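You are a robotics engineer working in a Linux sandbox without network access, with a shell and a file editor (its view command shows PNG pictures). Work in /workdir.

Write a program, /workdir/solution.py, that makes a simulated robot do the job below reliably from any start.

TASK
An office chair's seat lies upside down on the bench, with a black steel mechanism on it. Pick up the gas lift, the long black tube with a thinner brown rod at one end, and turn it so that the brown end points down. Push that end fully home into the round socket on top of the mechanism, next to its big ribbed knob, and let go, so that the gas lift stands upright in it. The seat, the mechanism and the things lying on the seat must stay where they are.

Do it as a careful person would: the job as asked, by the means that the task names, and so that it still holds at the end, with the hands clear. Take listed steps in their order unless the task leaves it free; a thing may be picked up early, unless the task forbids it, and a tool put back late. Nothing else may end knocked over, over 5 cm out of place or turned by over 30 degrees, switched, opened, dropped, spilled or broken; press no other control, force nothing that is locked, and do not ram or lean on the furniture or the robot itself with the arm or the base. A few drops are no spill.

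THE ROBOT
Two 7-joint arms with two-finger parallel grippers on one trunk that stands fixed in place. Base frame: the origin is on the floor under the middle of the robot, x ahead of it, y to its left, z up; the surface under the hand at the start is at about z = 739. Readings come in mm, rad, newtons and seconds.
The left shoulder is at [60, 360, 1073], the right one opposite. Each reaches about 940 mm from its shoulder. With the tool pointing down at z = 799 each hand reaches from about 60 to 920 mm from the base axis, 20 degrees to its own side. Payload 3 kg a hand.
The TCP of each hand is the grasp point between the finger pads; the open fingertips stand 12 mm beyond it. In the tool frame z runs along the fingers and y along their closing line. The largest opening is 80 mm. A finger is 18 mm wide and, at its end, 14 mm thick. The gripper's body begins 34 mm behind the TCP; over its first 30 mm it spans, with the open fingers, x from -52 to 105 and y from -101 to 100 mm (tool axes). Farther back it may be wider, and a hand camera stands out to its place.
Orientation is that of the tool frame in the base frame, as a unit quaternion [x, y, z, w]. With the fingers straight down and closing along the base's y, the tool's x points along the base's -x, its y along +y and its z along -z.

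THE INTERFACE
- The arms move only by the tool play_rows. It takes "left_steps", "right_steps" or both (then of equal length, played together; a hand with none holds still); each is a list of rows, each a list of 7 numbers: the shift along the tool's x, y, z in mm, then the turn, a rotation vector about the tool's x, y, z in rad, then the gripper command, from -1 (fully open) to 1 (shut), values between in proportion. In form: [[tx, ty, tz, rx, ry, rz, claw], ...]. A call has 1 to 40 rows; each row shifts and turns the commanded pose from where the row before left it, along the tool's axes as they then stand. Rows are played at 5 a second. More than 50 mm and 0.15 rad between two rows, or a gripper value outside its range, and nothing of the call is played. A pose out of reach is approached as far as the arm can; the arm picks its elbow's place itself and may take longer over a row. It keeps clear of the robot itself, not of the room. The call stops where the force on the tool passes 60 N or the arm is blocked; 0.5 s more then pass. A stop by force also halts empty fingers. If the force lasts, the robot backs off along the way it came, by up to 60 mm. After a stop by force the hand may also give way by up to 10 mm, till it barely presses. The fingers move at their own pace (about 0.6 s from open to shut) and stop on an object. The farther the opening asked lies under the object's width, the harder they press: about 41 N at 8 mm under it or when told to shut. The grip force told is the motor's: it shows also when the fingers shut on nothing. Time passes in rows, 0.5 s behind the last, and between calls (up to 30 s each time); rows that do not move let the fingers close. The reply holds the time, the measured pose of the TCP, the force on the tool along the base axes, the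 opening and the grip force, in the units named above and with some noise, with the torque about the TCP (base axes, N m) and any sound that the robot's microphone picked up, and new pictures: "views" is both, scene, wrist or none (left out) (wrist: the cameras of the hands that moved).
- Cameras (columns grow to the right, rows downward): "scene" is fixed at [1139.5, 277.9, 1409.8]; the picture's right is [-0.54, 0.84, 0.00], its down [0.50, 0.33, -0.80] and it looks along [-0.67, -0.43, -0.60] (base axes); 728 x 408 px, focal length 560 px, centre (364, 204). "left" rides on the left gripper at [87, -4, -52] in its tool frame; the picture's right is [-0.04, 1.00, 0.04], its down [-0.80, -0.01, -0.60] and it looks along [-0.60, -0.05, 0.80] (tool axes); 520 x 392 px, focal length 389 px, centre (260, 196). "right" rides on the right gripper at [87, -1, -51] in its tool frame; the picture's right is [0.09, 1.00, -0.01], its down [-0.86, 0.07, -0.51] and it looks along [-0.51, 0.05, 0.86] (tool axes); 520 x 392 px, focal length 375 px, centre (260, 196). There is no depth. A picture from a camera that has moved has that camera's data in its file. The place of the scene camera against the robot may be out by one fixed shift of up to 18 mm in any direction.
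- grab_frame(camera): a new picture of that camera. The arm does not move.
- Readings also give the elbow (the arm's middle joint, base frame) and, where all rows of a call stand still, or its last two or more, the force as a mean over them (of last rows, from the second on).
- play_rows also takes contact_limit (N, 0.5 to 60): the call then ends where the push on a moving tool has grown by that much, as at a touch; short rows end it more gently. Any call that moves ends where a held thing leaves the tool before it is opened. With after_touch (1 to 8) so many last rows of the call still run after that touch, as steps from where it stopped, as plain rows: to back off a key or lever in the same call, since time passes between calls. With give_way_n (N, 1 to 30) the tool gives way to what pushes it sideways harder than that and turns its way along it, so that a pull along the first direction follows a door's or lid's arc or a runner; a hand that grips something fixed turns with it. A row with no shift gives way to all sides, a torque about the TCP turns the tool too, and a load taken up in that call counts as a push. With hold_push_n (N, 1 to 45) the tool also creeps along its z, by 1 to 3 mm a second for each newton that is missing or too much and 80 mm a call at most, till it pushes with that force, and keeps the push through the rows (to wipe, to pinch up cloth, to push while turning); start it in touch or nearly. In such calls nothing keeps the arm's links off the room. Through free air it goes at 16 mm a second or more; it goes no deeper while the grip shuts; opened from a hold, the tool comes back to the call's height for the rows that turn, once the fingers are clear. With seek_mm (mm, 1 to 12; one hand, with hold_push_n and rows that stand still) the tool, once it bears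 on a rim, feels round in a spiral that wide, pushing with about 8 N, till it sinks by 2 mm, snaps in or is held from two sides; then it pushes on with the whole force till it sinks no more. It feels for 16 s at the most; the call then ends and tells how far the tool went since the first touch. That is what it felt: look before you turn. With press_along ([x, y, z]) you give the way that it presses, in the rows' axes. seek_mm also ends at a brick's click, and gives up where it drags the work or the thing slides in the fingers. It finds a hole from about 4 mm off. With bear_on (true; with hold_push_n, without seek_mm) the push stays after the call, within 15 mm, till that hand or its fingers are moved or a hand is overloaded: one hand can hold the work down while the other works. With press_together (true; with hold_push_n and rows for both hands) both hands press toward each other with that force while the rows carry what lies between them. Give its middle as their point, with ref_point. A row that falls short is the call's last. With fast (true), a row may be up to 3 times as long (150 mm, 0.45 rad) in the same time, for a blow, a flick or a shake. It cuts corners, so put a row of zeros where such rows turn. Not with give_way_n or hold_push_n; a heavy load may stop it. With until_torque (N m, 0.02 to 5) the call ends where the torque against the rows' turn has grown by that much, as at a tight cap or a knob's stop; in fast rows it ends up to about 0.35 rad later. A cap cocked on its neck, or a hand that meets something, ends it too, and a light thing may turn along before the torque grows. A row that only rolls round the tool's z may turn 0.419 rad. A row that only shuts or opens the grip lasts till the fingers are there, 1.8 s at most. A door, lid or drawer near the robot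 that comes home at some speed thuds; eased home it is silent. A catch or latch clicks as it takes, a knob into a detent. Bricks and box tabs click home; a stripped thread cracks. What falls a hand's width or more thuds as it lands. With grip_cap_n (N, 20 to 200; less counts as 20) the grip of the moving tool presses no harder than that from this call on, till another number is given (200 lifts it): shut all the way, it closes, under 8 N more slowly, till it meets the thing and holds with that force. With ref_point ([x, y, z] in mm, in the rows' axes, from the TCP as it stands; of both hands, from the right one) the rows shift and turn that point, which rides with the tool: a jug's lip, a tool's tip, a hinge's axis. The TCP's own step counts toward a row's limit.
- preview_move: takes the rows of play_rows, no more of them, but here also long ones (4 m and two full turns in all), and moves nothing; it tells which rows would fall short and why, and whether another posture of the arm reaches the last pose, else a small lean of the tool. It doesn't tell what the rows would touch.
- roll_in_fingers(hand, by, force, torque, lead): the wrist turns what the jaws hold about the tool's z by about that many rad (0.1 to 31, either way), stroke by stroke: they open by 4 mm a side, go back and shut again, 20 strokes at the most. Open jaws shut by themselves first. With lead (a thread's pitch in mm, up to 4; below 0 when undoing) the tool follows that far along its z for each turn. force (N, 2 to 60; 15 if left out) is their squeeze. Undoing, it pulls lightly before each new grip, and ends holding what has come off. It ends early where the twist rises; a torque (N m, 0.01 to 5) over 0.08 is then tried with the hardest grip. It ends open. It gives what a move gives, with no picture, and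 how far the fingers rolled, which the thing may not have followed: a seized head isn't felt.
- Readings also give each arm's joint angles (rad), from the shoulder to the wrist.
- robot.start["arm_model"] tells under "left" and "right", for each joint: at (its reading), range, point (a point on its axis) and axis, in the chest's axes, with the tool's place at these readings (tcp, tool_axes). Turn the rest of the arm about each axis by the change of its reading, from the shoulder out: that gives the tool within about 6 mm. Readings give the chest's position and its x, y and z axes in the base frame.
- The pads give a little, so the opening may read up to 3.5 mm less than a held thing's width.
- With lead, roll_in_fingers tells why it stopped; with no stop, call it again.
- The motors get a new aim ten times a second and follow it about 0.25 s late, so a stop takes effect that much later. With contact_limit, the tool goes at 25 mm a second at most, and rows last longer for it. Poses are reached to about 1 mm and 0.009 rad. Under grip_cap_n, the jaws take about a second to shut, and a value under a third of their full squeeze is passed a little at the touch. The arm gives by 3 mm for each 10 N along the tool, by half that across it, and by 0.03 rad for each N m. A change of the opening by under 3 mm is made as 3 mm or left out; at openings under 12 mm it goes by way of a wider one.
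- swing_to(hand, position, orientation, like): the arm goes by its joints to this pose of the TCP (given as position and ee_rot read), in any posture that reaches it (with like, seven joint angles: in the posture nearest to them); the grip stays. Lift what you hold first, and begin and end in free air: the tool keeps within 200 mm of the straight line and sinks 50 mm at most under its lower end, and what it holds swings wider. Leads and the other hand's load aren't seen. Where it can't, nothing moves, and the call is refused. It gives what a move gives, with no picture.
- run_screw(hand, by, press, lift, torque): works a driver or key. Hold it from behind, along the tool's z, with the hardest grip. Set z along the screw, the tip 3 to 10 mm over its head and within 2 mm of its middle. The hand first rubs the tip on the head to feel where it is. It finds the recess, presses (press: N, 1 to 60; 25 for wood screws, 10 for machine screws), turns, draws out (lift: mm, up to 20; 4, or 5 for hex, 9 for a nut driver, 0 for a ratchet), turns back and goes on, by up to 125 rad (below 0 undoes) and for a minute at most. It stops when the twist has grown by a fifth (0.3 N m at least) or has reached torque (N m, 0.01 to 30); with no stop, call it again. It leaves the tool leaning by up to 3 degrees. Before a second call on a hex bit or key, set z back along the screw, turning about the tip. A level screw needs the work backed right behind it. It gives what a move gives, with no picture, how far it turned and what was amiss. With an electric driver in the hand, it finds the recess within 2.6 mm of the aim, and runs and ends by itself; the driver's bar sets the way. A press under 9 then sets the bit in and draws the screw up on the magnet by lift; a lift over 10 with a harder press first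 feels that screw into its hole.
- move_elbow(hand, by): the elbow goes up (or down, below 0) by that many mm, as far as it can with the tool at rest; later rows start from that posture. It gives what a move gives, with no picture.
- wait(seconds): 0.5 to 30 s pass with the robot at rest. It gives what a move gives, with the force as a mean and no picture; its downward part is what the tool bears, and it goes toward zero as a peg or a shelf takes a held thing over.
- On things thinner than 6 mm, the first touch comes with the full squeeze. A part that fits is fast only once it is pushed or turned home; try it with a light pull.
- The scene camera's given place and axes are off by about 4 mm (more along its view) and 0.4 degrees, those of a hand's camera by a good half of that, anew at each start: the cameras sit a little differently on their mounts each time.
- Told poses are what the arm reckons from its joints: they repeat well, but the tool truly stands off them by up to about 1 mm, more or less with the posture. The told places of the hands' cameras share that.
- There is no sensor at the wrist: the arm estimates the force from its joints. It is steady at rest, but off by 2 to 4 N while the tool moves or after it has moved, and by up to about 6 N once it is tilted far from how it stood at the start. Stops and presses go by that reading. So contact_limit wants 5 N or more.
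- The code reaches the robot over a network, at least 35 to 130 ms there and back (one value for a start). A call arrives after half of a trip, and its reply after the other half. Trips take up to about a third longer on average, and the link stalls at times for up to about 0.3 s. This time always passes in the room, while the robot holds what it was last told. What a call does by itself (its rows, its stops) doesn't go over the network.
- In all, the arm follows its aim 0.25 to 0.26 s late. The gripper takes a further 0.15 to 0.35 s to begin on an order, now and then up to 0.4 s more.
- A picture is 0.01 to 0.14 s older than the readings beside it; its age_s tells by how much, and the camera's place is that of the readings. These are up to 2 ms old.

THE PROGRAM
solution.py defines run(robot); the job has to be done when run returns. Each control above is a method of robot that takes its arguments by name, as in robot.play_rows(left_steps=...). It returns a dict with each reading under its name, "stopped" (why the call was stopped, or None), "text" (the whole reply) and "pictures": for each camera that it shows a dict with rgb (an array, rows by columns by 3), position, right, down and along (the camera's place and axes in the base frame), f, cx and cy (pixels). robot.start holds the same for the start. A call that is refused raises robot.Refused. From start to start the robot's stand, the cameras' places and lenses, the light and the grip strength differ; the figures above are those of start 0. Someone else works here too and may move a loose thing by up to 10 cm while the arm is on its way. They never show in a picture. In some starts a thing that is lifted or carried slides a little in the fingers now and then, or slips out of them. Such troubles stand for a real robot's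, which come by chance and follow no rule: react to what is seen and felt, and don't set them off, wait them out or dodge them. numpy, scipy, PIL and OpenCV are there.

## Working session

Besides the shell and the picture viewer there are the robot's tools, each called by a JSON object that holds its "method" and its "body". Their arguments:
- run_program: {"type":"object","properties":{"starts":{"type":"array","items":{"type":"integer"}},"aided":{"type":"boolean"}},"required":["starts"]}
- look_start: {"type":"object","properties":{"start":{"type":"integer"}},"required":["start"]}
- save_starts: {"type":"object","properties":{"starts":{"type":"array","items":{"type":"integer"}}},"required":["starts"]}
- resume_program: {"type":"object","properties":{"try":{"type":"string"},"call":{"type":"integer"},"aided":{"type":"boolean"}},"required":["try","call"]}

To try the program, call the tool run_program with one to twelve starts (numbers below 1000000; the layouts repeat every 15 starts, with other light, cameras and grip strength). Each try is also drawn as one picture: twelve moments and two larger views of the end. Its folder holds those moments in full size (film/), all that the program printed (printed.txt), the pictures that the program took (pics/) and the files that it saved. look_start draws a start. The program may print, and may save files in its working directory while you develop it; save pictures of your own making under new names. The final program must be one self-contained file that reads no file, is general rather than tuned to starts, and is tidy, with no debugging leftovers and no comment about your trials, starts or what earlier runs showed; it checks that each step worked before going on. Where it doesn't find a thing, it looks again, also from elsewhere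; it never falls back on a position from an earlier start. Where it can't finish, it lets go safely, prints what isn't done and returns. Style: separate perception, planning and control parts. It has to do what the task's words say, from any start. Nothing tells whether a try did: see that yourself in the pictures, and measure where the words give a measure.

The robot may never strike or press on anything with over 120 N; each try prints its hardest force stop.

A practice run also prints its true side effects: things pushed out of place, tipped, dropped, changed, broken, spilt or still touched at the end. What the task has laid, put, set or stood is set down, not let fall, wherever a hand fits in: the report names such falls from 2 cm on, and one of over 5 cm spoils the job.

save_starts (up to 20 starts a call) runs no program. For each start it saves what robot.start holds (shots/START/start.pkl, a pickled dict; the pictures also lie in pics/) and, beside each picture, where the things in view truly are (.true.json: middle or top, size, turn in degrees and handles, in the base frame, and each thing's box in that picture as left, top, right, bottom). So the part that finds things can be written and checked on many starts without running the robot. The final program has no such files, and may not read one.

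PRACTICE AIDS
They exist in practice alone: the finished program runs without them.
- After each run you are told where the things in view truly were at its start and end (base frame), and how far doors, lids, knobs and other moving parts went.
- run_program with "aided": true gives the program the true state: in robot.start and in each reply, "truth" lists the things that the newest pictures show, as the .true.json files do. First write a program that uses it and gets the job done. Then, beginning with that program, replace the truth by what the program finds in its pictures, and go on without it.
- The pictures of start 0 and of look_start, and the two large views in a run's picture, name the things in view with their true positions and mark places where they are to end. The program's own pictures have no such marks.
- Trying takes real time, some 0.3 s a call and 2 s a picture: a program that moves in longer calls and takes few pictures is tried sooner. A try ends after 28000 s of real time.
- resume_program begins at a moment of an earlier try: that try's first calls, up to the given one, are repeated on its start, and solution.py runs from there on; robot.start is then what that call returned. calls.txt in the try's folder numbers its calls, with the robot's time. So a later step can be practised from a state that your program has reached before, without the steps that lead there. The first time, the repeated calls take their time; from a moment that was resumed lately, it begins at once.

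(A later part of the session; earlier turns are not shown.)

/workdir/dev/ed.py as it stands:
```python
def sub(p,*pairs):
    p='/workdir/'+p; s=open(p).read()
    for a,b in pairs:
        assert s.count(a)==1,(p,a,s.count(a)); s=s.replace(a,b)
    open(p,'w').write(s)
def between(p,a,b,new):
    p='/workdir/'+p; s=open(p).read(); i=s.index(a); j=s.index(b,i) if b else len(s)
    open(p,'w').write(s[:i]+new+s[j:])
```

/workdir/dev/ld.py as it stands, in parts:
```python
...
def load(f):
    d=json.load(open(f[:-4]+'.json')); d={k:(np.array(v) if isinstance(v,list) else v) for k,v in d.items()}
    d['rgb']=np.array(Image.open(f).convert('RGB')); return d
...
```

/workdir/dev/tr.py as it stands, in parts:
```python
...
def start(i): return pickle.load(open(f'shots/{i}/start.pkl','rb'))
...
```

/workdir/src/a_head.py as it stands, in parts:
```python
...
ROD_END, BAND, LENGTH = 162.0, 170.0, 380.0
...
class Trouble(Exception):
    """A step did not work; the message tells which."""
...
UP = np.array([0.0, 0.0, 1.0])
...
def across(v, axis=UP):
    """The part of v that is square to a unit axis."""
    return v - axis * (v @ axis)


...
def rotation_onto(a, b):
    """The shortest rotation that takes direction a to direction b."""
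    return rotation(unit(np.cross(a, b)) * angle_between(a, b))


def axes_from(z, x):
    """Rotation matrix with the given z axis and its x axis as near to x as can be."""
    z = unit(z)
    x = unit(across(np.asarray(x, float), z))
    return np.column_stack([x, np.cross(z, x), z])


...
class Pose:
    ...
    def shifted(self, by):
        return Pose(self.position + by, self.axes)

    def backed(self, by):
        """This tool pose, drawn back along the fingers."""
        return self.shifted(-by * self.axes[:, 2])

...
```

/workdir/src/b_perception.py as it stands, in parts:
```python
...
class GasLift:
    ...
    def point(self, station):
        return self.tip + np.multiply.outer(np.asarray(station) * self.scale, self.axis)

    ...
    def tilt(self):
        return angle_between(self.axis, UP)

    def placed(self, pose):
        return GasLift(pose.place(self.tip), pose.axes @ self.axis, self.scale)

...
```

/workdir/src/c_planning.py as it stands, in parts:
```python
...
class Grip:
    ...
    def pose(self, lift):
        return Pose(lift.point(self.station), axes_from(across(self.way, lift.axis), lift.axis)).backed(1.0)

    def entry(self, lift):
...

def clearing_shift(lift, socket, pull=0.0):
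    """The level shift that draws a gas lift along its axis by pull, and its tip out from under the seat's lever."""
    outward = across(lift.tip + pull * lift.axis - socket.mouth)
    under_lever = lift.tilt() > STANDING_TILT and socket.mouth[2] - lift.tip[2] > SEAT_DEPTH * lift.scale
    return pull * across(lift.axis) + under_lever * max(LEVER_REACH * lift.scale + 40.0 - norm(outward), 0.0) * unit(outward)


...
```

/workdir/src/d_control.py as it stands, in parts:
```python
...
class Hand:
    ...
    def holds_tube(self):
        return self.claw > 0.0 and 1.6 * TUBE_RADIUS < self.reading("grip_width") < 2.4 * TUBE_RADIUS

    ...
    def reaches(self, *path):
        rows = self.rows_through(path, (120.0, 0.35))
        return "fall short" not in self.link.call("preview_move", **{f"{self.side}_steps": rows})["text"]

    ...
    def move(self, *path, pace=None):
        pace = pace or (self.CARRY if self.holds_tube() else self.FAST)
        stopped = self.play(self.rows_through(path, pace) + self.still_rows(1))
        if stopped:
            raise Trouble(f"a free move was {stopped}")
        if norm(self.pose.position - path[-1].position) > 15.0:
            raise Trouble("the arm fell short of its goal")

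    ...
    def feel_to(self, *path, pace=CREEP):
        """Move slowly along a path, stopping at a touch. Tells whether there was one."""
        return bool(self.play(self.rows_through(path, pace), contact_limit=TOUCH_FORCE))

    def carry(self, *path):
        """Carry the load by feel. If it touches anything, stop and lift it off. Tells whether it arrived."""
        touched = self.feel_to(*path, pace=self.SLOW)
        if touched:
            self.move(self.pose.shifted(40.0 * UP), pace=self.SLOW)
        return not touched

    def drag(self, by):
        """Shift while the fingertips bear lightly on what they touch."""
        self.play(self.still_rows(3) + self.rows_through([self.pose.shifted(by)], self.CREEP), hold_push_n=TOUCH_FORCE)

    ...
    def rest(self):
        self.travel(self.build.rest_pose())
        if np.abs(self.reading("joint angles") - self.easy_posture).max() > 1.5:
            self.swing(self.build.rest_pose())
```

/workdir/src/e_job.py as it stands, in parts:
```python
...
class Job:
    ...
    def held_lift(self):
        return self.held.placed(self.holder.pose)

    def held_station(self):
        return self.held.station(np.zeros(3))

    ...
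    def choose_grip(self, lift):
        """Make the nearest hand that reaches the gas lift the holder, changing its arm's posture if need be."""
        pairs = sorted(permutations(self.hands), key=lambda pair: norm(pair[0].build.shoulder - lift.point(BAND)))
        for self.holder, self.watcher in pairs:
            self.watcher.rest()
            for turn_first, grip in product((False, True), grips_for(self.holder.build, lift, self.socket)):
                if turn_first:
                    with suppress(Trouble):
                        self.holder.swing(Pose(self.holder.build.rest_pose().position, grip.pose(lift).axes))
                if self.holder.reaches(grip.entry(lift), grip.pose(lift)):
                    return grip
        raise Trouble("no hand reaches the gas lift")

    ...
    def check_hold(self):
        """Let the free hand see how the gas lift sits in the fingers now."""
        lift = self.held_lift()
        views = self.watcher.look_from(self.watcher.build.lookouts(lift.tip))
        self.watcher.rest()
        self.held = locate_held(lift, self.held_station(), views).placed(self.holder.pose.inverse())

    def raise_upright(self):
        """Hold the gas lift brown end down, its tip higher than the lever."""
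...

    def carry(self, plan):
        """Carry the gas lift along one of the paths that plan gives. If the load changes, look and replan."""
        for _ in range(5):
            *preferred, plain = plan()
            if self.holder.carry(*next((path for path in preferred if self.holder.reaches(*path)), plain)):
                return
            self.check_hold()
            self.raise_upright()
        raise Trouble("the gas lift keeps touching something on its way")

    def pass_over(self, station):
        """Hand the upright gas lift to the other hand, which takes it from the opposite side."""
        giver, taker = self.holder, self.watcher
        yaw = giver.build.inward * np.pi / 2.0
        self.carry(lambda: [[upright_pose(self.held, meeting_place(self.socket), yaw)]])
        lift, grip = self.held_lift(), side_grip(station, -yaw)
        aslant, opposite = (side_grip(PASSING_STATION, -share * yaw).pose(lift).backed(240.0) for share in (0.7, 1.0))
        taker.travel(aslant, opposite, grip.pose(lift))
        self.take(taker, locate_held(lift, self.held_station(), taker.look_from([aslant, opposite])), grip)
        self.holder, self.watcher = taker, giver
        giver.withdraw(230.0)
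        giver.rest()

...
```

```bash
cd /workdir && python - <<'E'
import sys; sys.path.insert(0,'dev')
from ed import *
between('src/d_control.py','    def carry(','    def drag','''    def carry(self, *path):
        """Carry the load by feel, stopping if it touches anything or comes down. Tells whether it arrived."""
        return not self.feel_to(*path, pace=self.SLOW)

''')
between('src/e_job.py','    def carry(','    def pass_over','''    def carry(self, plan):
        """Carry the gas lift upright along one of the paths that plan gives.

        If the load changes, look: either it has slid down, or it has met something and must go higher."""
        hand = self.holder
        for _ in range(5):
            if self.held_lift().tilt() > 0.03:
                with suppress(Trouble):
                    hand.move(straightened(self.held, hand.pose), pace=Hand.SLOW)
            *preferred, plain = plan()
            if hand.carry(*next((path for path in preferred if hand.reaches(*path)), plain)):
                return
            station = self.held_station()
            self.check_hold()
            if self.held_station() < station + 15.0:
                hand.move(hand.pose.shifted(25.0 * UP), pace=Hand.SLOW)
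            self.raise_upright()
        raise Trouble("the gas lift keeps touching something on its way")

''')
sub('src/e_job.py',('''            if self.held_lift().tilt() > 0.03:
                with suppress(Trouble):
                    hand.move(straightened(self.held, hand.pose), pace=Hand.SLOW)
            *preferred, plain = plan()
''','''            *preferred, plain = ([straightened(self.held, hand.pose)] + path for path in plan())
'''),
('''        self.watcher.rest()
        self.held = locate_held''','''        self.watcher.rest()
        if not self.holder.holds_tube():
            raise Trouble("the gas lift slipped out of the fingers")
        self.held = locate_held'''))
sub('src/c_planning.py',('''def clearing_shift(''','''def straightened(held, pose):
    """This pose, turned on the spot so that the held gas lift is upright."""
    return Pose(pose.position, rotation_onto(held.placed(pose).axis, UP) @ pose.axes)


def clearing_shift('''),
('''        return Pose(lift.point(self.station), axes_from(across(self.way, lift.axis), lift.axis)).backed(1.0)
''','''        camera_side = lift.axis if self.station > ROD_END else -lift.axis
        return Pose(lift.point(self.station), axes_from(across(self.way, lift.axis), camera_side)).backed(1.0)
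'''))
E
./mk.sh dev/wrap.py; grep -n "def line_up" -A17 src/e_job.py | grep -n "carry\|risen"; python - <<'E'
import re
t=open('/workdir/runs/040_start162/calls.txt').read(); print(t[:100])
import pickle; s=pickle.load(open('/workdir/shots/0/start.pkl','rb')); print([k for k in s])
E
```

```text
1340 solution.py
8:219-                risen, *onward = hovering_path(self.held, self.holder.pose, hover)
9:220-                self.holder.move(risen, pace=Hand.SLOW)
10:221-                self.holder.carry(*onward)
1 1.8 s play_rows
2 3.2 s play_rows
3 3.3 s preview_move
4 4.9 s play_rows
5 5.0 s grab_frame
6 5.1 
['stopped', 'text', 't', 'left_position', 'left_ee_rot', 'left_ft_force', 'left_wrist_torque', 'left_grip_width', 'left_finger_force', 'left_joint angles', 'left_elbow', 'right_position', 'right_ee_rot', 'right_ft_force', 'right_wrist_torque', 'right_grip_width', 'right_finger_force', 'right_joint angles', 'right_elbow', 'chest position', 'chest axes', 'pictures', 'arm_model']
```

{"method": "run_program", "body": {"starts": [162,139,145], "aided": true}}

```text
start 162: the program ran to its end; ended at 103 s after 75 calls; force stops 0; side effects: none; picture: runs/041_start162/film.png
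truly, at the start (base frame, mm): tilt housing middle [719.0, 196.0, 796.0], turned to -0.0 degrees (shut 0.0, open 10.0); tilt tension knob middle [675.0, 193.0, 850.0], turned to 0.0 degrees (shut 0.0, open 720.0); seat height lever middle [772.0, -9.0, 811.0], turned to -0.0 degrees (shut 0.0, open 9.0); machine screw middle [708.0, 279.0, 771.0], turned 83.0 degrees; machine screw middle [628.0, 139.0, 776.0], turned -86.0 degrees; long cross-head screwdriver middle [622.0, 81.0, 778.0], turned -10.0 degrees; chair tilt mechanism middle [739.0, 197.0, 786.0], turned -86.0 degrees; gas lift middle [720.0, -135.0, 716.0], turned -86.0 degrees; gas lift outer tube middle [539.0, -146.0, 716.0], slid to -0.0 (shut 0.0, open 100.0); chair seat middle [733.0, 196.0, 734.0], turned -86.0 degrees
truly, at the end (base frame, mm): tilt housing middle [719.0, 196.0, 796.0], turned to -0.0 degrees (shut 0.0, open 10.0); gas lift outer tube middle [763.0, 199.0, 1082.0], slid to -0.0 (shut 0.0, open 100.0); gas lift middle [763.0, 199.0, 900.0], turned -172.0 degrees; seat height lever middle [772.0, -9.0, 811.0], turned to -0.0 degrees (shut 0.0, open 9.0); tilt tension knob middle [675.0, 193.0, 850.0], turned to 0.0 degrees (shut 0.0, open 720.0); long cross-head screwdriver middle [622.0, 81.0, 778.0], turned -10.0 degrees; machine screw middle [629.0, 139.0, 776.0], turned -86.0 degrees; chair tilt mechanism middle [739.0, 197.0, 786.0], turned -86.0 degrees; chair seat middle [733.0, 196.0, 734.0], turned -86.0 degrees; machine screw middle [708.0, 279.0, 771.0], turned 83.0 degrees
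truly, parts that move: tilt housing turns from 0 (shut) to 10 (open) degrees: -0 at the start, -0 to -0 on the way, -0 at the end; tilt tension knob turns from 0 (shut) to 720 (open) degrees: 0 at the start, 0 to 0 on the way, 0 at the end; seat height lever turns from 0 (shut) to 9 (open) degrees: -0 at the start, -0 to -0 on the way, -0 at the end; gas lift outer tube slides from 0 (shut) to 100 (open) mm: -0 at the start, -0 to -0 on the way, -0 at the end
Done: the gas lift stands in the socket, pushed home.

start 139: the program ran to its end; ended at 159 s after 156 calls; force stops 0; side effects: none; picture: runs/041_start139/film.png
truly, at the start (base frame, mm): tilt housing middle [817.0, 191.0, 740.0], turned to -0.0 degrees (shut 0.0, open 10.0); tilt tension knob middle [776.0, 187.0, 789.0], turned to 0.0 degrees (shut 0.0, open 720.0); gas lift outer tube middle [660.0, -114.0, 665.0], slid to -0.0 (shut 0.0, open 93.0); machine screw middle [733.0, 136.0, 721.0], turned -85.0 degrees; machine screw middle [805.0, 268.0, 716.0], turned 84.0 degrees; long cross-head screwdriver middle [728.0, 82.0, 723.0], turned -10.0 degrees; chair tilt mechanism middle [835.0, 192.0, 730.0], turned -85.0 degrees; gas lift middle [828.0, -110.0, 665.0], turned -89.0 degrees; chair seat middle [830.0, 191.0, 682.0], turned -85.0 degrees; seat height lever middle [869.0, 1.0, 753.0], turned to -0.0 degrees (shut 0.0, open 9.0)
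truly, at the end (base frame, mm): tilt housing middle [817.0, 191.0, 740.0], turned to -0.0 degrees (shut 0.0, open 10.0); gas lift outer tube middle [563.0, -141.0, 664.0], slid to -0.0 (shut 0.0, open 93.0); gas lift middle [722.0, -85.0, 664.0], turned -71.0 degrees; sponge middle [914.0, -287.0, 657.0]; seat height lever middle [869.0, 1.0, 753.0], turned to -0.0 degrees (shut 0.0, open 9.0); long cross-head screwdriver middle [728.0, 83.0, 723.0], turned -10.0 degrees; scrubbing brush middle [872.0, -535.0, 682.0], turned -106.0 degrees; machine screw middle [733.0, 137.0, 721.0], turned -85.0 degrees; flat washer middle [1080.0, -228.0, 642.0], turned -13.0 degrees; tilt tension knob middle [776.0, 188.0, 789.0], turned to 0.0 degrees (shut 0.0, open 720.0)
truly, parts that move: tilt housing turns from 0 (shut) to 10 (open) degrees: -0 at the start, -0 to -0 on the way, -0 at the end; tilt tension knob turns from 0 (shut) to 720 (open) degrees: 0 at the start, 0 to 0 on the way, 0 at the end; gas lift outer tube slides from 0 (shut) to 93 (open) mm: -0 at the start, -0 to -0 on the way, -0 at the end; seat height lever turns from 0 (shut) to 9 (open) degrees: -0 at the start, -0 to -0 on the way, -0 at the end; castor wheel turns from 0 (shut) to 360 (open) degrees: 0 at the start, 0 to 0 on the way, 0 at the end
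Setback: the gas lift slipped out of the fingers.
Setback: the gas lift slipped out of the fingers.
Setback: the arm fell short of its goal.
Setback: the arm fell short of its goal.
Setback: the arm fell short of its goal.
Setback: the arm fell short of its goal.
Setback: the arm fell short of its goal.
Setback: the arm fell short of its goal.
Setback: the arm fell short of its goal.
Setback: the arm fell short of its goal.
Setback: the arm fell short of its goal.
Setback: the arm fell short of its goal.
Setback: the arm fell short of its goal.
Setback: the arm fell short of its goal.
The gas lift could not be put back: the arm fell short of its goal.
Not done: the gas lift is not home in the socket.

start 145: the program ran to its end; ended at 158 s after 124 calls; force stops 0; side effects: none; picture: runs/041_start145/film.png
truly, at the start (base frame, mm): tilt housing middle [835.0, 120.0, 733.0], turned to -0.0 degrees (shut 0.0, open 10.0); gas lift outer tube middle [628.0, -151.0, 658.0], slid to -0.0 (shut 0.0, open 92.0); tilt tension knob middle [795.0, 124.0, 782.0], turned to 0.0 degrees (shut 0.0, open 720.0); machine screw middle [744.0, 81.0, 714.0], turned -96.0 degrees; seat height lever middle [852.0, -75.0, 746.0], turned to -0.0 degrees (shut 0.0, open 9.0); long cross-head screwdriver middle [730.0, 30.0, 716.0], turned -20.0 degrees; gas lift middle [794.0, -171.0, 658.0], turned -97.0 degrees; machine screw middle [838.0, 197.0, 709.0], turned 74.0 degrees; chair tilt mechanism middle [853.0, 118.0, 723.0], turned -96.0 degrees; chair seat middle [848.0, 118.0, 675.0], turned -96.0 degrees
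truly, at the end (base frame, mm): tilt housing middle [835.0, 119.0, 733.0], turned to -0.0 degrees (shut 0.0, open 10.0); gas lift outer tube middle [876.0, 115.0, 996.0], slid to -0.0 (shut 0.0, open 92.0); gas lift middle [876.0, 115.0, 828.0], turned -142.0 degrees; tilt tension knob middle [795.0, 123.0, 782.0], turned to 0.0 degrees (shut 0.0, open 720.0); long cross-head screwdriver middle [730.0, 30.0, 716.0], turned -20.0 degrees; machine screw middle [744.0, 81.0, 714.0], turned -96.0 degrees; chair tilt mechanism middle [854.0, 118.0, 723.0], turned -96.0 degrees; seat height lever middle [853.0, -75.0, 746.0], turned to -0.0 degrees (shut 0.0, open 9.0); chair seat middle [848.0, 118.0, 675.0], turned -96.0 degrees
truly, parts that move: tilt housing turns from 0 (shut) to 10 (open) degrees: -0 at the start, -0 to -0 on the way, -0 at the end; gas lift outer tube slides from 0 (shut) to 92 (open) mm: -0 at the start, -0 to -0 on the way, -0 at the end; tilt tension knob turns from 0 (shut) to 720 (open) degrees: 0 at the start, 0 to 0 on the way, 0 at the end; seat height lever turns from 0 (shut) to 9 (open) degrees: -0 at the start, -0 to -0 on the way, -0 at the end; castor wheel turns from 0 (shut) to 360 (open) degrees: 0 at the start, 0 to 0 on the way, 0 at the end; castor wheel turns from 0 (shut) to 360 (open) degrees: 0 at the start, 0 to 0 on the way, 0 at the end; castor wheel turns from 0 (shut) to 360 (open) degrees: 0 at the start, 0 to 0 on the way, 0 at the end
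Done: the gas lift stands in the socket, pushed home.
```

```bash
cd /workdir && n=$(grep -n "TROUBLE the arm" runs/041_start139/log.txt | head -1 | cut -d: -f1); sed -n "$((n-14)),$((n+6))p" runs/041_start139/log.txt | grep -v " l  *\[" | sed -e 's/  */ /g' -e 's/F \[[^]]*\]//' | cut -c1-235; dev/T 041_start139 "find_gas|raise_upright play" 100
```

```text
31 look right #10
 >> follow_gas_lift lift [ 925.11 -110.63 663.44] ax [-57.3 -0.72 0.06] k 0.978 err tip [13.63 -2.62 -1.56] s260 [ 0.46 -0.06 -1.29] k 1.054
32 t 34.1 reach_round<take play_ r {'contact_limit': 8.0} [ 731.7 -113. 664.3]  w 66.0 q [ 0.34 1.16 -0.01 1.34 0.32 0.62 0.07] 
33 t 36.2 take<pick play_ r [ 731.6 -112.9 664.3]  w 45.3 q [ 0.34 1.16 -0.01 1.34 0.32 0.61 0.07] 
34 preview raise_upright right hand would fall short: row 7, 8, 9, 10, 11, 12 (row 7: the arm is stretched; short by 27.0 mm and 0.209 rad; another posture of the arm reaches the last pose)
35 preview raise_upright right hand would fall short: row 7, 8 (row 7: the arm is stretched; short by 8.0 mm and 0.052 rad; another posture of the arm reaches the last pose)
37 t 37.9 raise_upright play_ r [ 730.9 -112.6 679.4]  w 45.3 q [ 0.34 1.12 -0.01 1.37 0.32 0.63 0.07] 
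38 t 40.5 raise_upright play_ r [ 758.9 -113. 781.9]  w 0.0 q [-0.05 1.32 0.34 0.88 0.65 1.36 0.08] stopped in row 11 (right hand): the held thing left the tool; the commanded pose is now the measured one 
!! TROUBLE the gas lift slipped out of the fingers
39 t 42.2 clear_empty_hands wait r [ 758.8 -113.1 781.8]  w 0.0 q [-0.05 1.32 0.34 0.88 0.65 1.36 0.08] 
42 t 45.2 clear_empty_hands play_ r [ 758.8 -113.1 781.7]  w 66.2 q [-0.05 1.32 0.34 0.88 0.65 1.36 0.08] 
43 t 47.2 clear_empty_hands play_ r [ 777.3 -160.5 812.6]  w 66.2 q [-0.09 1.35 0.33 0.75 0.63 1.49 0.12] 
44 t 49.0 clear_empty_hands play_ r [ 790.1 -196.2 836. ]  w 66.2 q [-0.17 1.49 0.61 0.48 0.33 1.62 0.23] SHORT
!! TROUBLE the arm fell short of its goal
46 t 53.2 clear_empty_hands play_ r [ 430.1 -360.1 1252.3]  w 66.2 q [-0.25 -0.59 0.18 2.16 0.1 1.57 -0.1 ] 
47 t 54.3 step_back<survey play_ r [ 430.3 -359.9 1252.5]  w 66.2 q [-0.25 -0.58 0.18 2.16 0.1 1.57 -0.1 ] 
50 t 57.4 survey play_ r [ 426. -121.5 1226.2]  w 66.2 q [-0.09 -0.44 0.53 2.05 0.22 1.51 0.15] 
51 look right #11
53 t 59.3 survey play_ r [ 475.5 -222.8 1306.7]  w 66.2 q [-0.1 -0.26 0.36 1.7 0.04 1.81 -0.39] 
 >> find lift [ 923.09 -111.06 659.8 ] ax [-57.29 -0.82 0.47] k 0.976 err tip [11.62 -3.05 -5.2 ] s2
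37 raise_upright r [ 730.9 -112.6 679.4] F [ 1.4 1.9 -9.9] w 45.3 
38 raise_upright r [ 758.9 -113. 781.9] F [-1.6 0.9 -0.1] w 0.0 LEFT 11
 >> find lift [902.97 -48.62 663.65] ax [-47.77 -31.63 -0.9 ] k 0.929 err tip [ 3.27 -3.59 -0.35] s2
90 raise_upright r [ 748.8 -145.1 681.6] F [ -0.9 1.6 -10.4] w 45.8 
91 raise_upright r [ 662. -202.6 805.4] F [-0.5 1.1 -0.6] w 0.0 LEFT 13
```

```bash
cd /workdir && ls && cat mk.sh && wc -l src/*.py && ls runs | tail -20
```

```text
__pycache__
dev
mk.sh
pics
runs
shots
solution.py
src
start0
#!/bin/sh
cd /workdir; cat src/*.py "$@" > solution.py; python -m py_compile solution.py && wc -l solution.py
  139 src/a_head.py
  460 src/b_perception.py
  189 src/c_planning.py
  152 src/d_control.py
  329 src/e_job.py
 1269 total
038_start121
038_start124
038_start126
038_start139
039_start139
040_start141
040_start145
040_start146
040_start148
040_start151
040_start152
040_start154
040_start156
040_start160
040_start161
040_start162
040_start163
041_start139
041_start145
041_start162
```

```bash
cd /workdir && cat src/a_head.py src/d_control.py
```

```text
"""Stand an office chair's gas lift, brown end down, in the socket of the seat mechanism.

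Both hand cameras survey the bench. One hand grips the black tube, turns it upright and, if the socket is
beyond its reach, passes it to the other. The free hand watches rod and socket from two sides to line them
up. The rod is lowered by feel, pushed home, checked and released.

Parts: geometry, perception, planning, control, the job. Units: mm, rad, N; base frame unless noted.
"""
from contextlib import suppress
from copy import copy
from dataclasses import dataclass
from itertools import combinations, permutations, product

import cv2
import numpy as np
from scipy.spatial.transform import Rotation

# Shape of the gas lift at scale 1, as stations along its axis from the tip of the brown rod.
ROD_END, BAND, LENGTH = 162.0, 170.0, 380.0
ROD_RADIUS, TUBE_RADIUS = 14.0, 25.0
PROFILE = ((0.0, 40.0, ROD_END, ROD_END + 0.1, 330.0, LENGTH),
           (12.1, ROD_RADIUS, ROD_RADIUS, TUBE_RADIUS, TUBE_RADIUS, 22.5))

# Shape of the mechanism at scale 1, measured from the middle of the socket's mouth.
SOCKET_RADIUS, SOCKET_DEPTH = 14.2, 30.0
KNOB_DISTANCE, KNOB_RADIUS, KNOB_RIM, KNOB_HEIGHT = 86.0, 26.0, 26.0, 40.0
LEVER_REACH, SEAT_DEPTH = 290.0, 85.0

# Where the gas lift is gripped, and the tilts up to which it counts as standing and as upright.
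BALANCE_STATION, PASSING_STATION, HIGH_STATION, END_STATIONS = 198.0, 258.0, 316.0, (30.0, 335.0)
STANDING_TILT, UPRIGHT_TILT = 0.5, 0.08

# Heights of the rod's tip over the socket's mouth, and where it is aimed, try by try.
CARRY_HEIGHT, ARRIVAL_HEIGHT, HOVER_HEIGHT = -4.0, 38.0, 28.0
AIM_OFFSETS = ((0.0, 0.0), (0.0, 0.0), (1.5, 0.0), (-1.5, 0.0), (0.0, 1.5), (0.0, -1.5))

# How far a lying gas lift is drawn along its axis while it is tipped up, if the arm's reach asks for that.
PULLS = (0.0, 50.0, 100.0, 170.0)

# How far from the socket the tip turns on its way round the knob, and on its way round the lever's end.
KNOB_DETOUR, LEVER_DETOUR = 140.0, 145.0

# Camera places and aims for the survey, from a shoulder: ahead, towards the other arm, up.
SURVEY_EYES = ((280.0, 220.0, 210.0), (350.0, 90.0, 300.0), (280.0, -40.0, 210.0))
SURVEY_TARGETS = ((640.0, 260.0, -280.0), (450.0, 260.0, -330.0), (700.0, -50.0, -280.0))
WATCH_RANGE, WATCH_DIP = 380.0, 0.72

FULL_OPENING, FINGERTIP, PAD_GIVE = 80.0, 12.0, 1.0
TOUCH_FORCE, PUSH_FORCES = 8.0, (25.0, 35.0, 45.0)
ATTEMPTS = 14


class Trouble(Exception):
    """A step did not work; the message tells which."""


class NoRoom(Trouble):
    """Something next to the tube keeps the fingers from going round it."""


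# ======================================================================================================
# Geometry
# ======================================================================================================

UP = np.array([0.0, 0.0, 1.0])


def norm(v):
    return np.linalg.norm(v, axis=-1)


def unit(v):
    v = np.asarray(v, float)
    return v / np.maximum(norm(v), 1e-9)[..., None]


def across(v, axis=UP):
    """The part of v that is square to a unit axis."""
    return v - axis * (v @ axis)


def angle_between(a, b):
    return float(np.arccos(np.clip(unit(a) @ unit(b), -1.0, 1.0)))


def azimuth(v):
    return float(np.arctan2(v[1], v[0]))


def heading(yaw, dip=0.0):
    """Unit vector with the given azimuth that points below the level by dip."""
    return np.array([np.cos(yaw) * np.cos(dip), np.sin(yaw) * np.cos(dip), -np.sin(dip)])


def rotation(vector):
    return Rotation.from_rotvec(vector).as_matrix()


def rotation_vector(matrix):
    return Rotation.from_matrix(matrix).as_rotvec()


def rotation_onto(a, b):
    """The shortest rotation that takes direction a to direction b."""
    return rotation(unit(np.cross(a, b)) * angle_between(a, b))


def axes_from(z, x):
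    """Rotation matrix with the given z axis and its x axis as near to x as can be."""
    z = unit(z)
    x = unit(across(np.asarray(x, float), z))
    return np.column_stack([x, np.cross(z, x), z])


@dataclass(frozen=True)
class Pose:
    position: np.ndarray
    axes: np.ndarray

    def __matmul__(self, other):
        return Pose(self.place(other.position), self.axes @ other.axes)

    def inverse(self):
        return Pose(-self.position @ self.axes, self.axes.T)

    def place(self, points):
        return self.position + np.asarray(points, float) @ self.axes.T

    def shifted(self, by):
        return Pose(self.position + by, self.axes)

    def backed(self, by):
        """This tool pose, drawn back along the fingers."""
        return self.shifted(-by * self.axes[:, 2])

    def at_height(self, z):
        return self.shifted(UP * (z - self.position[2]))



# ======================================================================================================
# Control
# ======================================================================================================

class Link:
    """The robot, with its newest readings and all the sounds heard so far."""

    def __init__(self, robot):
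        self.robot = robot
        self.readings = dict(robot.start)
        self.sounds = ""

    def call(self, control, **arguments):
        try:
            reply = getattr(self.robot, control)(**arguments)
        except self.robot.Refused as refusal:
            raise Trouble(f"the robot refused {control}: {refusal}") from refusal
        self.readings.update(reply)
        self.sounds += str(reply.get("heard") or "")
        return reply


class Hand:
    FAST, CARRY, SLOW, CREEP = (45.0, 0.14), (28.0, 0.1), (10.0, 0.04), (5.0, 0.03)    # mm and rad a row

    def __init__(self, link, side):
        self.link, self.side = link, side
        self.claw = -1.0
        self.grip_opening = None    # the opening that frees the tube, while the fingers are at or around it
        start = link.readings
        shoulder = start["chest position"] + np.array(start["arm_model"][side]["point"][0]) @ start["chest axes"]
        self.build = Build(shoulder, -np.sign(shoulder[1]), self.pose.inverse() @ View(start["pictures"][side]).pose)
        self.easy_posture = self.reading("joint angles")

    def reading(self, name):
        return np.array(self.link.readings[f"{self.side}_{name}"], float)

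    @property
    def pose(self):
        return Pose(self.reading("position"), Rotation.from_quat(self.reading("ee_rot")).as_matrix())

    @property
    def yaw(self):
        return azimuth(self.pose.axes[:, 2])

    def holds_tube(self):
        return self.claw > 0.0 and 1.6 * TUBE_RADIUS < self.reading("grip_width") < 2.4 * TUBE_RADIUS

    def look(self):
        return View(self.link.call("grab_frame", camera=self.side)["pictures"][self.side])

    def look_from(self, poses):
        views = []
        for pose in poses:
            self.travel(pose)
            views.append(self.look())
        return views

    def still_rows(self, count):
        return [[0.0] * 6 + [self.claw]] * count

    def rows_through(self, path, pace):
        rows, start = [], self.pose
        for goal in path:
            shift, turn = goal.position - start.position, rotation_vector(start.axes.T @ goal.axes)
            count = int(max(norm(shift) / pace[0], norm(turn) / pace[1])) + 1
            rows += [np.r_[shift @ start.axes @ rotation(turn * i / count) / count, turn / count, self.claw].tolist()
                     for i in range(count)]
            start = goal
        return rows

    def reaches(self, *path):
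        rows = self.rows_through(path, (120.0, 0.35))
        return "fall short" not in self.link.call("preview_move", **{f"{self.side}_steps": rows})["text"]

    def play(self, rows, **options):
        """Play rows and tell why they were stopped, or None."""
        held, stopped = self.holds_tube(), None
        for first in range(0, len(rows), 40):
            stopped = self.link.call("play_rows", **{f"{self.side}_steps": rows[first:first + 40]}, **options)["stopped"]
            if held and not self.holds_tube():
                raise Trouble("the gas lift slipped out of the fingers")
            if stopped:
                break
        return stopped

    def move(self, *path, pace=None):
        pace = pace or (self.CARRY if self.holds_tube() else self.FAST)
        stopped = self.play(self.rows_through(path, pace) + self.still_rows(1))
        if stopped:
            raise Trouble(f"a free move was {stopped}")
        if norm(self.pose.position - path[-1].position) > 15.0:
            raise Trouble("the arm fell short of its goal")

    def shift(self, by):
        """Shift precisely. The tool is not turned, since its orientation is read too coarsely for a long load."""
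        goal = self.pose.position + by
        for _ in range(3):
            self.move(self.pose.shifted(goal - self.pose.position), pace=self.SLOW)
            if norm(across(goal - self.pose.position)) < 0.3:
                break

    def swing(self, pose):
        self.link.call("swing_to", hand=self.side, position=pose.position.tolist(),
                       orientation=Rotation.from_matrix(pose.axes).as_quat().tolist(), like=self.easy_posture.tolist())

    def travel(self, pose, *onward):
        """Go to a pose in free air: straight if the joints allow that and the onward path, else by another posture."""
        if self.reaches(pose, *onward):
            self.move(pose)
        else:
            self.swing(pose)

    def feel_to(self, *path, pace=CREEP):
        """Move slowly along a path, stopping at a touch. Tells whether there was one."""
        return bool(self.play(self.rows_through(path, pace), contact_limit=TOUCH_FORCE))

    def carry(self, *path):
        """Carry the load by feel, stopping if it touches anything or comes down. Tells whether it arrived."""
        return not self.feel_to(*path, pace=self.SLOW)

    def drag(self, by):
        """Shift while the fingertips bear lightly on what they touch."""
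        self.play(self.still_rows(3) + self.rows_through([self.pose.shifted(by)], self.CREEP), hold_push_n=TOUCH_FORCE)

    def push_down(self, force):
        self.play(self.still_rows(10), hold_push_n=force, press_along=(-UP @ self.pose.axes).tolist())

    def set_opening(self, opening):
        self.claw = float(1.0 - 2.0 * opening / FULL_OPENING)
        self.play(self.still_rows(3))

    def shut(self):
        self.set_opening(0.0)
        if not self.holds_tube():
            raise Trouble("the fingers did not get hold of the tube")

    def withdraw(self, distance):
        """If the fingers are at the tube, open them and draw them straight back from it, as far as they can go."""
        if self.grip_opening is not None:
            self.set_opening(self.grip_opening)
            self.move(self.pose.backed(60.0), pace=self.SLOW)
            self.grip_opening = None
            with suppress(Trouble):
                self.move(self.pose.backed(distance - 60.0))

    def rest(self):
        self.travel(self.build.rest_pose())
        if np.abs(self.reading("joint angles") - self.easy_posture).max() > 1.5:
            self.swing(self.build.rest_pose())
```

```bash
cd /workdir && cat src/e_job.py
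```

```text
# ======================================================================================================
# The job
# ======================================================================================================

class Job:
    def __init__(self, robot):
        self.link = Link(robot)
        self.hands = [Hand(self.link, "right"), Hand(self.link, "left")]
        self.holder, self.watcher = self.hands
        self.socket, self.knob = None, None
        self.held = None            # the gas lift in the frame of the holder's tool
        self.origin = None          # the hand that picked it up, its grip, and how it was found
        self.watch_arc = None       # the watcher stands at its first pose

    def held_lift(self):
        return self.held.placed(self.holder.pose)

    def held_station(self):
        return self.held.station(np.zeros(3))

    def snapped(self):
        return "snap" in self.link.sounds

    def rod_is_in(self):
        lift = self.held_lift()
        return self.snapped() or (self.socket.bears(lift) and self.socket.depth_of(lift) > 0.5)

    def step_back(self):
        """The hands may start close to a standing gas lift, so they first go straight towards the trunk."""
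        for hand in self.hands:
            hand.move(hand.pose.shifted([min(hand.build.rest_pose().position[0] - hand.pose.position[0], 0.0), 0.0, 0.0]))

    def survey(self):
        """Find the socket and the gas lift, looking elsewhere until both are seen."""
        self.step_back()
        views = []
        for target, least_support in zip(SURVEY_TARGETS, (0.7, 0.7, 0.57)):
            for hand in self.hands:
                views += hand.look_from(hand.build.lookouts(hand.build.from_shoulder(target)))
            lift = find_gas_lift(views, least_support)
            if lift and self.socket and self.socket.bears(lift):
                return lift
            socket = lift and find_socket(views, self.socket)
            if socket:
                self.socket, self.knob = socket, find_knob(socket, views)
                return lift
        raise Trouble("the gas lift and the socket were not both found")

    @staticmethod
    def reach_round(hand, lift, grip):
        """Bring open fingers round the gas lift, checking on the way in that it is still where it was seen."""
        hand.set_opening(grip.opening(lift))
        for distance in grip.stand_offs:
            hand.move(grip.pose(lift).backed(distance))
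            lift = follow_gas_lift(lift, grip.station, hand.look())
            if lift is None:
                hand.move(hand.pose.backed(grip.stand_offs[0] - distance))
                raise Trouble("the gas lift is no longer where it was seen")
        hand.grip_opening = grip.opening(lift)
        hand.feel_to(grip.pose(lift))
        if norm(hand.pose.position - grip.pose(lift).position) > 7.0:
            raise NoRoom("the fingers met something on their way round the tube")
        return lift

    def take(self, hand, lift, grip):
        lift = self.reach_round(hand, lift, grip)
        hand.shut()
        self.held = between_pads(lift, hand.pose, hand.reading("grip_width"))

    def draw_nearer(self, lift, grip):
        """Pull a lying gas lift along by one end, until its middle is where that end was."""
        hand = self.holder
        lift = self.reach_round(hand, lift, grip)
        hand.set_opening(0.0)
        with suppress(Trouble):
            hand.move(hand.pose.shifted(6.0 * UP), pace=Hand.SLOW)
            hand.feel_to(hand.pose.shifted(across(lift.point(grip.station) - lift.point(BALANCE_STATION))))
            hand.move(hand.pose.shifted(-6.0 * UP), pace=Hand.SLOW)
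        hand.withdraw(230.0)

    def roll_clear(self, lift):
        """Roll a lying gas lift away from the seat. The higher the fingers were stopped, the more room is needed."""
        hand = self.holder
        stopped_at = hand.pose.position[2] - lift.point(BALANCE_STATION)[2]
        tops, shift = rolling_strokes(lift, self.socket, max(int(stopped_at / 22.0), 1))
        hand.withdraw(80.0)
        hand.set_opening(0.0)
        for on_top in tops:
            hand.move(on_top.backed(60.0))
            found = hand.feel_to(on_top.backed(-15.0)) and norm(hand.pose.position - on_top.position) < 15.0
            if found:
                hand.drag(shift)
            hand.move(hand.pose.backed(60.0))
            if not found:
                break
        hand.move(hand.pose.backed(140.0))
        hand.set_opening(FULL_OPENING)

    def choose_grip(self, lift):
        """Make the nearest hand that reaches the gas lift the holder, changing its arm's posture if need be."""
        pairs = sorted(permutations(self.hands), key=lambda pair: norm(pair[0].build.shoulder - lift.point(BAND)))
        for self.holder, self.watcher in pairs:
            self.watcher.rest()
            for turn_first, grip in product((False, True), grips_for(self.holder.build, lift, self.socket)):
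                if turn_first:
                    with suppress(Trouble):
                        self.holder.swing(Pose(self.holder.build.rest_pose().position, grip.pose(lift).axes))
                if self.holder.reaches(grip.entry(lift), grip.pose(lift)):
                    return grip
        raise Trouble("no hand reaches the gas lift")

    def pick(self, lift):
        grip = self.choose_grip(lift)
        self.holder.move(grip.entry(lift))
        if grip.station in END_STATIONS:
            self.draw_nearer(lift, grip)
            raise Trouble("the gas lift lay too far away and had to be drawn nearer")
        try:
            self.take(self.holder, lift, grip)
        except NoRoom:
            if lift.tilt() > STANDING_TILT:
                self.roll_clear(lift)
            raise
        self.origin = self.holder, grip, self.held_lift()

    def check_hold(self):
        """Let the free hand see how the gas lift sits in the fingers now."""
        lift = self.held_lift()
        views = self.watcher.look_from(self.watcher.build.lookouts(lift.tip))
        self.watcher.rest()
        if not self.holder.holds_tube():
            raise Trouble("the gas lift slipped out of the fingers")
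        self.held = locate_held(lift, self.held_station(), views).placed(self.holder.pose.inverse())

    def raise_upright(self):
        """Hold the gas lift brown end down, its tip higher than the lever."""
        hand, height = self.holder, self.socket.mouth[2] + CARRY_HEIGHT
        for _ in range(5):
            lift = self.held_lift()
            if lift.tilt() < STANDING_TILT and lift.tip[2] > height - 10.0:
                return
            yaws = hand.build.level_yaws(lift.tip)
            paths = (lifting_path(self.held, hand.pose, self.socket, yaw, pull) for pull, yaw in product(PULLS, yaws))
            path = next((path for path in paths if hand.reaches(*path)), None)
            first, *onward = path or hoisting_path(self.held, hand.pose, self.socket)
            hand.move(first, pace=Hand.SLOW)
            hand.move(*onward)
            if path is None:
                hand.travel(upright_pose(self.held, hand.pose.at_height(height + KNOB_HEIGHT).position, yaws[0]))
            self.check_hold()
        raise Trouble("the gas lift keeps sliding down in the fingers")

    def carry(self, plan):
        """Carry the gas lift upright along one of the paths that plan gives.

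        If the load changes, look: either it has slid down, or it has met something and must go higher."""
        hand = self.holder
        for _ in range(5):
            *preferred, plain = ([straightened(self.held, hand.pose)] + path for path in plan())
            if hand.carry(*next((path for path in preferred if hand.reaches(*path)), plain)):
                return
            station = self.held_station()
            self.check_hold()
            if self.held_station() < station + 15.0:
                hand.move(hand.pose.shifted(25.0 * UP), pace=Hand.SLOW)
            self.raise_upright()
        raise Trouble("the gas lift keeps touching something on its way")

    def pass_over(self, station):
        """Hand the upright gas lift to the other hand, which takes it from the opposite side."""
        giver, taker = self.holder, self.watcher
        yaw = giver.build.inward * np.pi / 2.0
        self.carry(lambda: [[upright_pose(self.held, meeting_place(self.socket), yaw)]])
        lift, grip = self.held_lift(), side_grip(station, -yaw)
        aslant, opposite = (side_grip(PASSING_STATION, -share * yaw).pose(lift).backed(240.0) for share in (0.7, 1.0))
        taker.travel(aslant, opposite, grip.pose(lift))
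        self.take(taker, locate_held(lift, self.held_station(), taker.look_from([aslant, opposite])), grip)
        self.holder, self.watcher = taker, giver
        giver.withdraw(230.0)
        giver.rest()

    def insertion_yaw(self):
        build = self.holder.build
        return next((yaw for yaw in build.level_yaws(self.socket.mouth)
                     if self.holder.reaches(*insertion_path(build, self.held, self.socket, yaw))), None)

    def bring_to_socket(self):
        yaw = self.insertion_yaw()
        if yaw is None and self.holder is self.origin[0]:
            self.pass_over(PASSING_STATION)
            yaw = self.insertion_yaw()
        if yaw is None:
            raise Trouble("no hand reaches the socket")
        self.carry(lambda: carrying_paths(self.held, self.held_lift().tip, self.socket, self.knob, yaw))

    def watch(self):
        """Views of the socket from both ends of the watcher's arc."""
        if self.watch_arc is None:
            build = self.watcher.build
            arcs = build.watch_arcs(self.socket, self.holder.yaw)
            self.watch_arc = next((arc for arc in arcs if self.watcher.reaches(*arc, build.beyond(arc[-1]))), None)
            if self.watch_arc is None:
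                raise Trouble("the free hand can't get a view of the socket")
            self.watcher.move(self.watch_arc[0])
        first = self.watcher.look()
        self.watcher.move(*self.watch_arc[1:])
        self.watch_arc.reverse()
        return [first, self.watcher.look()]

    def line_up(self, offset):
        """Hold the rod upright just over the socket's mouth."""
        for _ in range(8):
            self.socket, lift = locate_together(self.socket, self.held_lift(), self.held_station(), self.watch())
            self.held = lift.placed(self.holder.pose.inverse())
            hover = self.socket.mouth + np.r_[offset, HOVER_HEIGHT]
            if lift.tilt() > 0.015 or norm(hover - lift.tip) > 15.0:
                risen, *onward = hovering_path(self.held, self.holder.pose, hover)
                self.holder.move(risen, pace=Hand.SLOW)
                self.holder.carry(*onward)
                continue
            self.holder.shift(hover - lift.tip)
            if norm(across(hover - lift.tip)) < 3.0:
                return
        raise Trouble("the rod could not be lined up with the socket")

    def lower_into_socket(self):
        """Lower the rod by feel. If it lands on the rim, lift it, look again and aim a little differently."""
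        for offset in AIM_OFFSETS:
            self.line_up(offset)
            hover = self.holder.pose
            self.holder.feel_to(hover.shifted(-(HOVER_HEIGHT + SOCKET_DEPTH * self.held.scale + 4.0) * UP))
            if self.rod_is_in():
                return
            self.holder.move(self.holder.pose.at_height(hover.position[2]), pace=Hand.SLOW)
        raise Trouble("the rod keeps landing on the socket's rim")

    def settle(self, sway):
        """Held stiffly the rod catches just short of the bottom. Free to lean, it finds the middle and sinks."""
        self.holder.set_opening(FULL_OPENING)
        if sway:
            pose = self.holder.pose
            self.holder.move(*(pose.shifted(by * pose.axes[:, 1]) for by in (sway, -sway, 0.0)), pace=Hand.CREEP)
        self.link.call("wait", seconds=1.0)
        self.holder.shut()

    def push_home(self):
        for sway in (0.0, 12.0, 20.0):
            if not self.snapped():
                self.settle(sway)
            for force in PUSH_FORCES:
                self.holder.push_down(force)
                if self.snapped():
                    break
            self.holder.push_down(TOUCH_FORCE)
            if self.snapped():
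                return
        raise Trouble("the rod is in the socket but has not snapped home")

    def let_go(self):
        """Release the gas lift and see that it stands in the socket by itself."""
        lift = self.held_lift()
        self.holder.grip_opening = FULL_OPENING
        self.holder.withdraw(150.0)
        lift = check_gas_lift(lift, self.watch())
        if lift is None or not self.socket.bears(lift):
            raise Trouble("the gas lift is not seen standing in the socket")

    def carry_on(self):
        """Do what is left of the job."""
        if not self.holder.holds_tube():
            lift = self.survey()
            if self.snapped() and self.socket.bears(lift):
                return
            self.pick(lift)
        if not self.rod_is_in():
            self.raise_upright()
            self.bring_to_socket()
            self.lower_into_socket()
        self.push_home()
        self.let_go()

    def clear_empty_hands(self):
        """Let things come to rest, and take each hand that holds nothing away from the work."""
        self.link.call("wait", seconds=1.0)
        self.watch_arc = None
        for hand in (self.watcher, self.holder):
            if hand is self.watcher or not hand.holds_tube():
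                hand.withdraw(230.0)
                hand.rest()

    def put_back(self):
        """Set the gas lift down as it was found, with the hand that took it from there."""
        picker, grip, lift = self.origin
        self.raise_upright()
        if self.holder is not picker:
            self.pass_over(grip.station)
        pose = holding_pose(self.held, lift.tip, lift.axis, grip.way)
        *lower, high = lifting_path(self.held, pose, self.socket, picker.build.level_yaws(lift.tip)[0])
        picker.move(high, *lower[::-1])
        picker.feel_to(pose.shifted(-10.0 * UP))
        picker.grip_opening = grip.opening(lift)

    def give_up(self):
        """Let go safely: in the socket if the rod is in it, else where the gas lift came from."""
        self.clear_empty_hands()
        if self.holder.holds_tube():
            if not self.rod_is_in():
                self.put_back()
            self.holder.withdraw(230.0)


def run(robot):
    job = Job(robot)
    for attempt in range(ATTEMPTS):
        try:
            if attempt:
                job.clear_empty_hands()
            job.carry_on()
            print("Done: the gas lift stands in the socket, pushed home.")
            return
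        except Trouble as trouble:
            print(f"Setback: {trouble}.")
    try:
        job.give_up()
    except Trouble as trouble:
        print(f"The gas lift could not be put back: {trouble}.")
    print("Not done: the gas lift is not home in the socket.")
```

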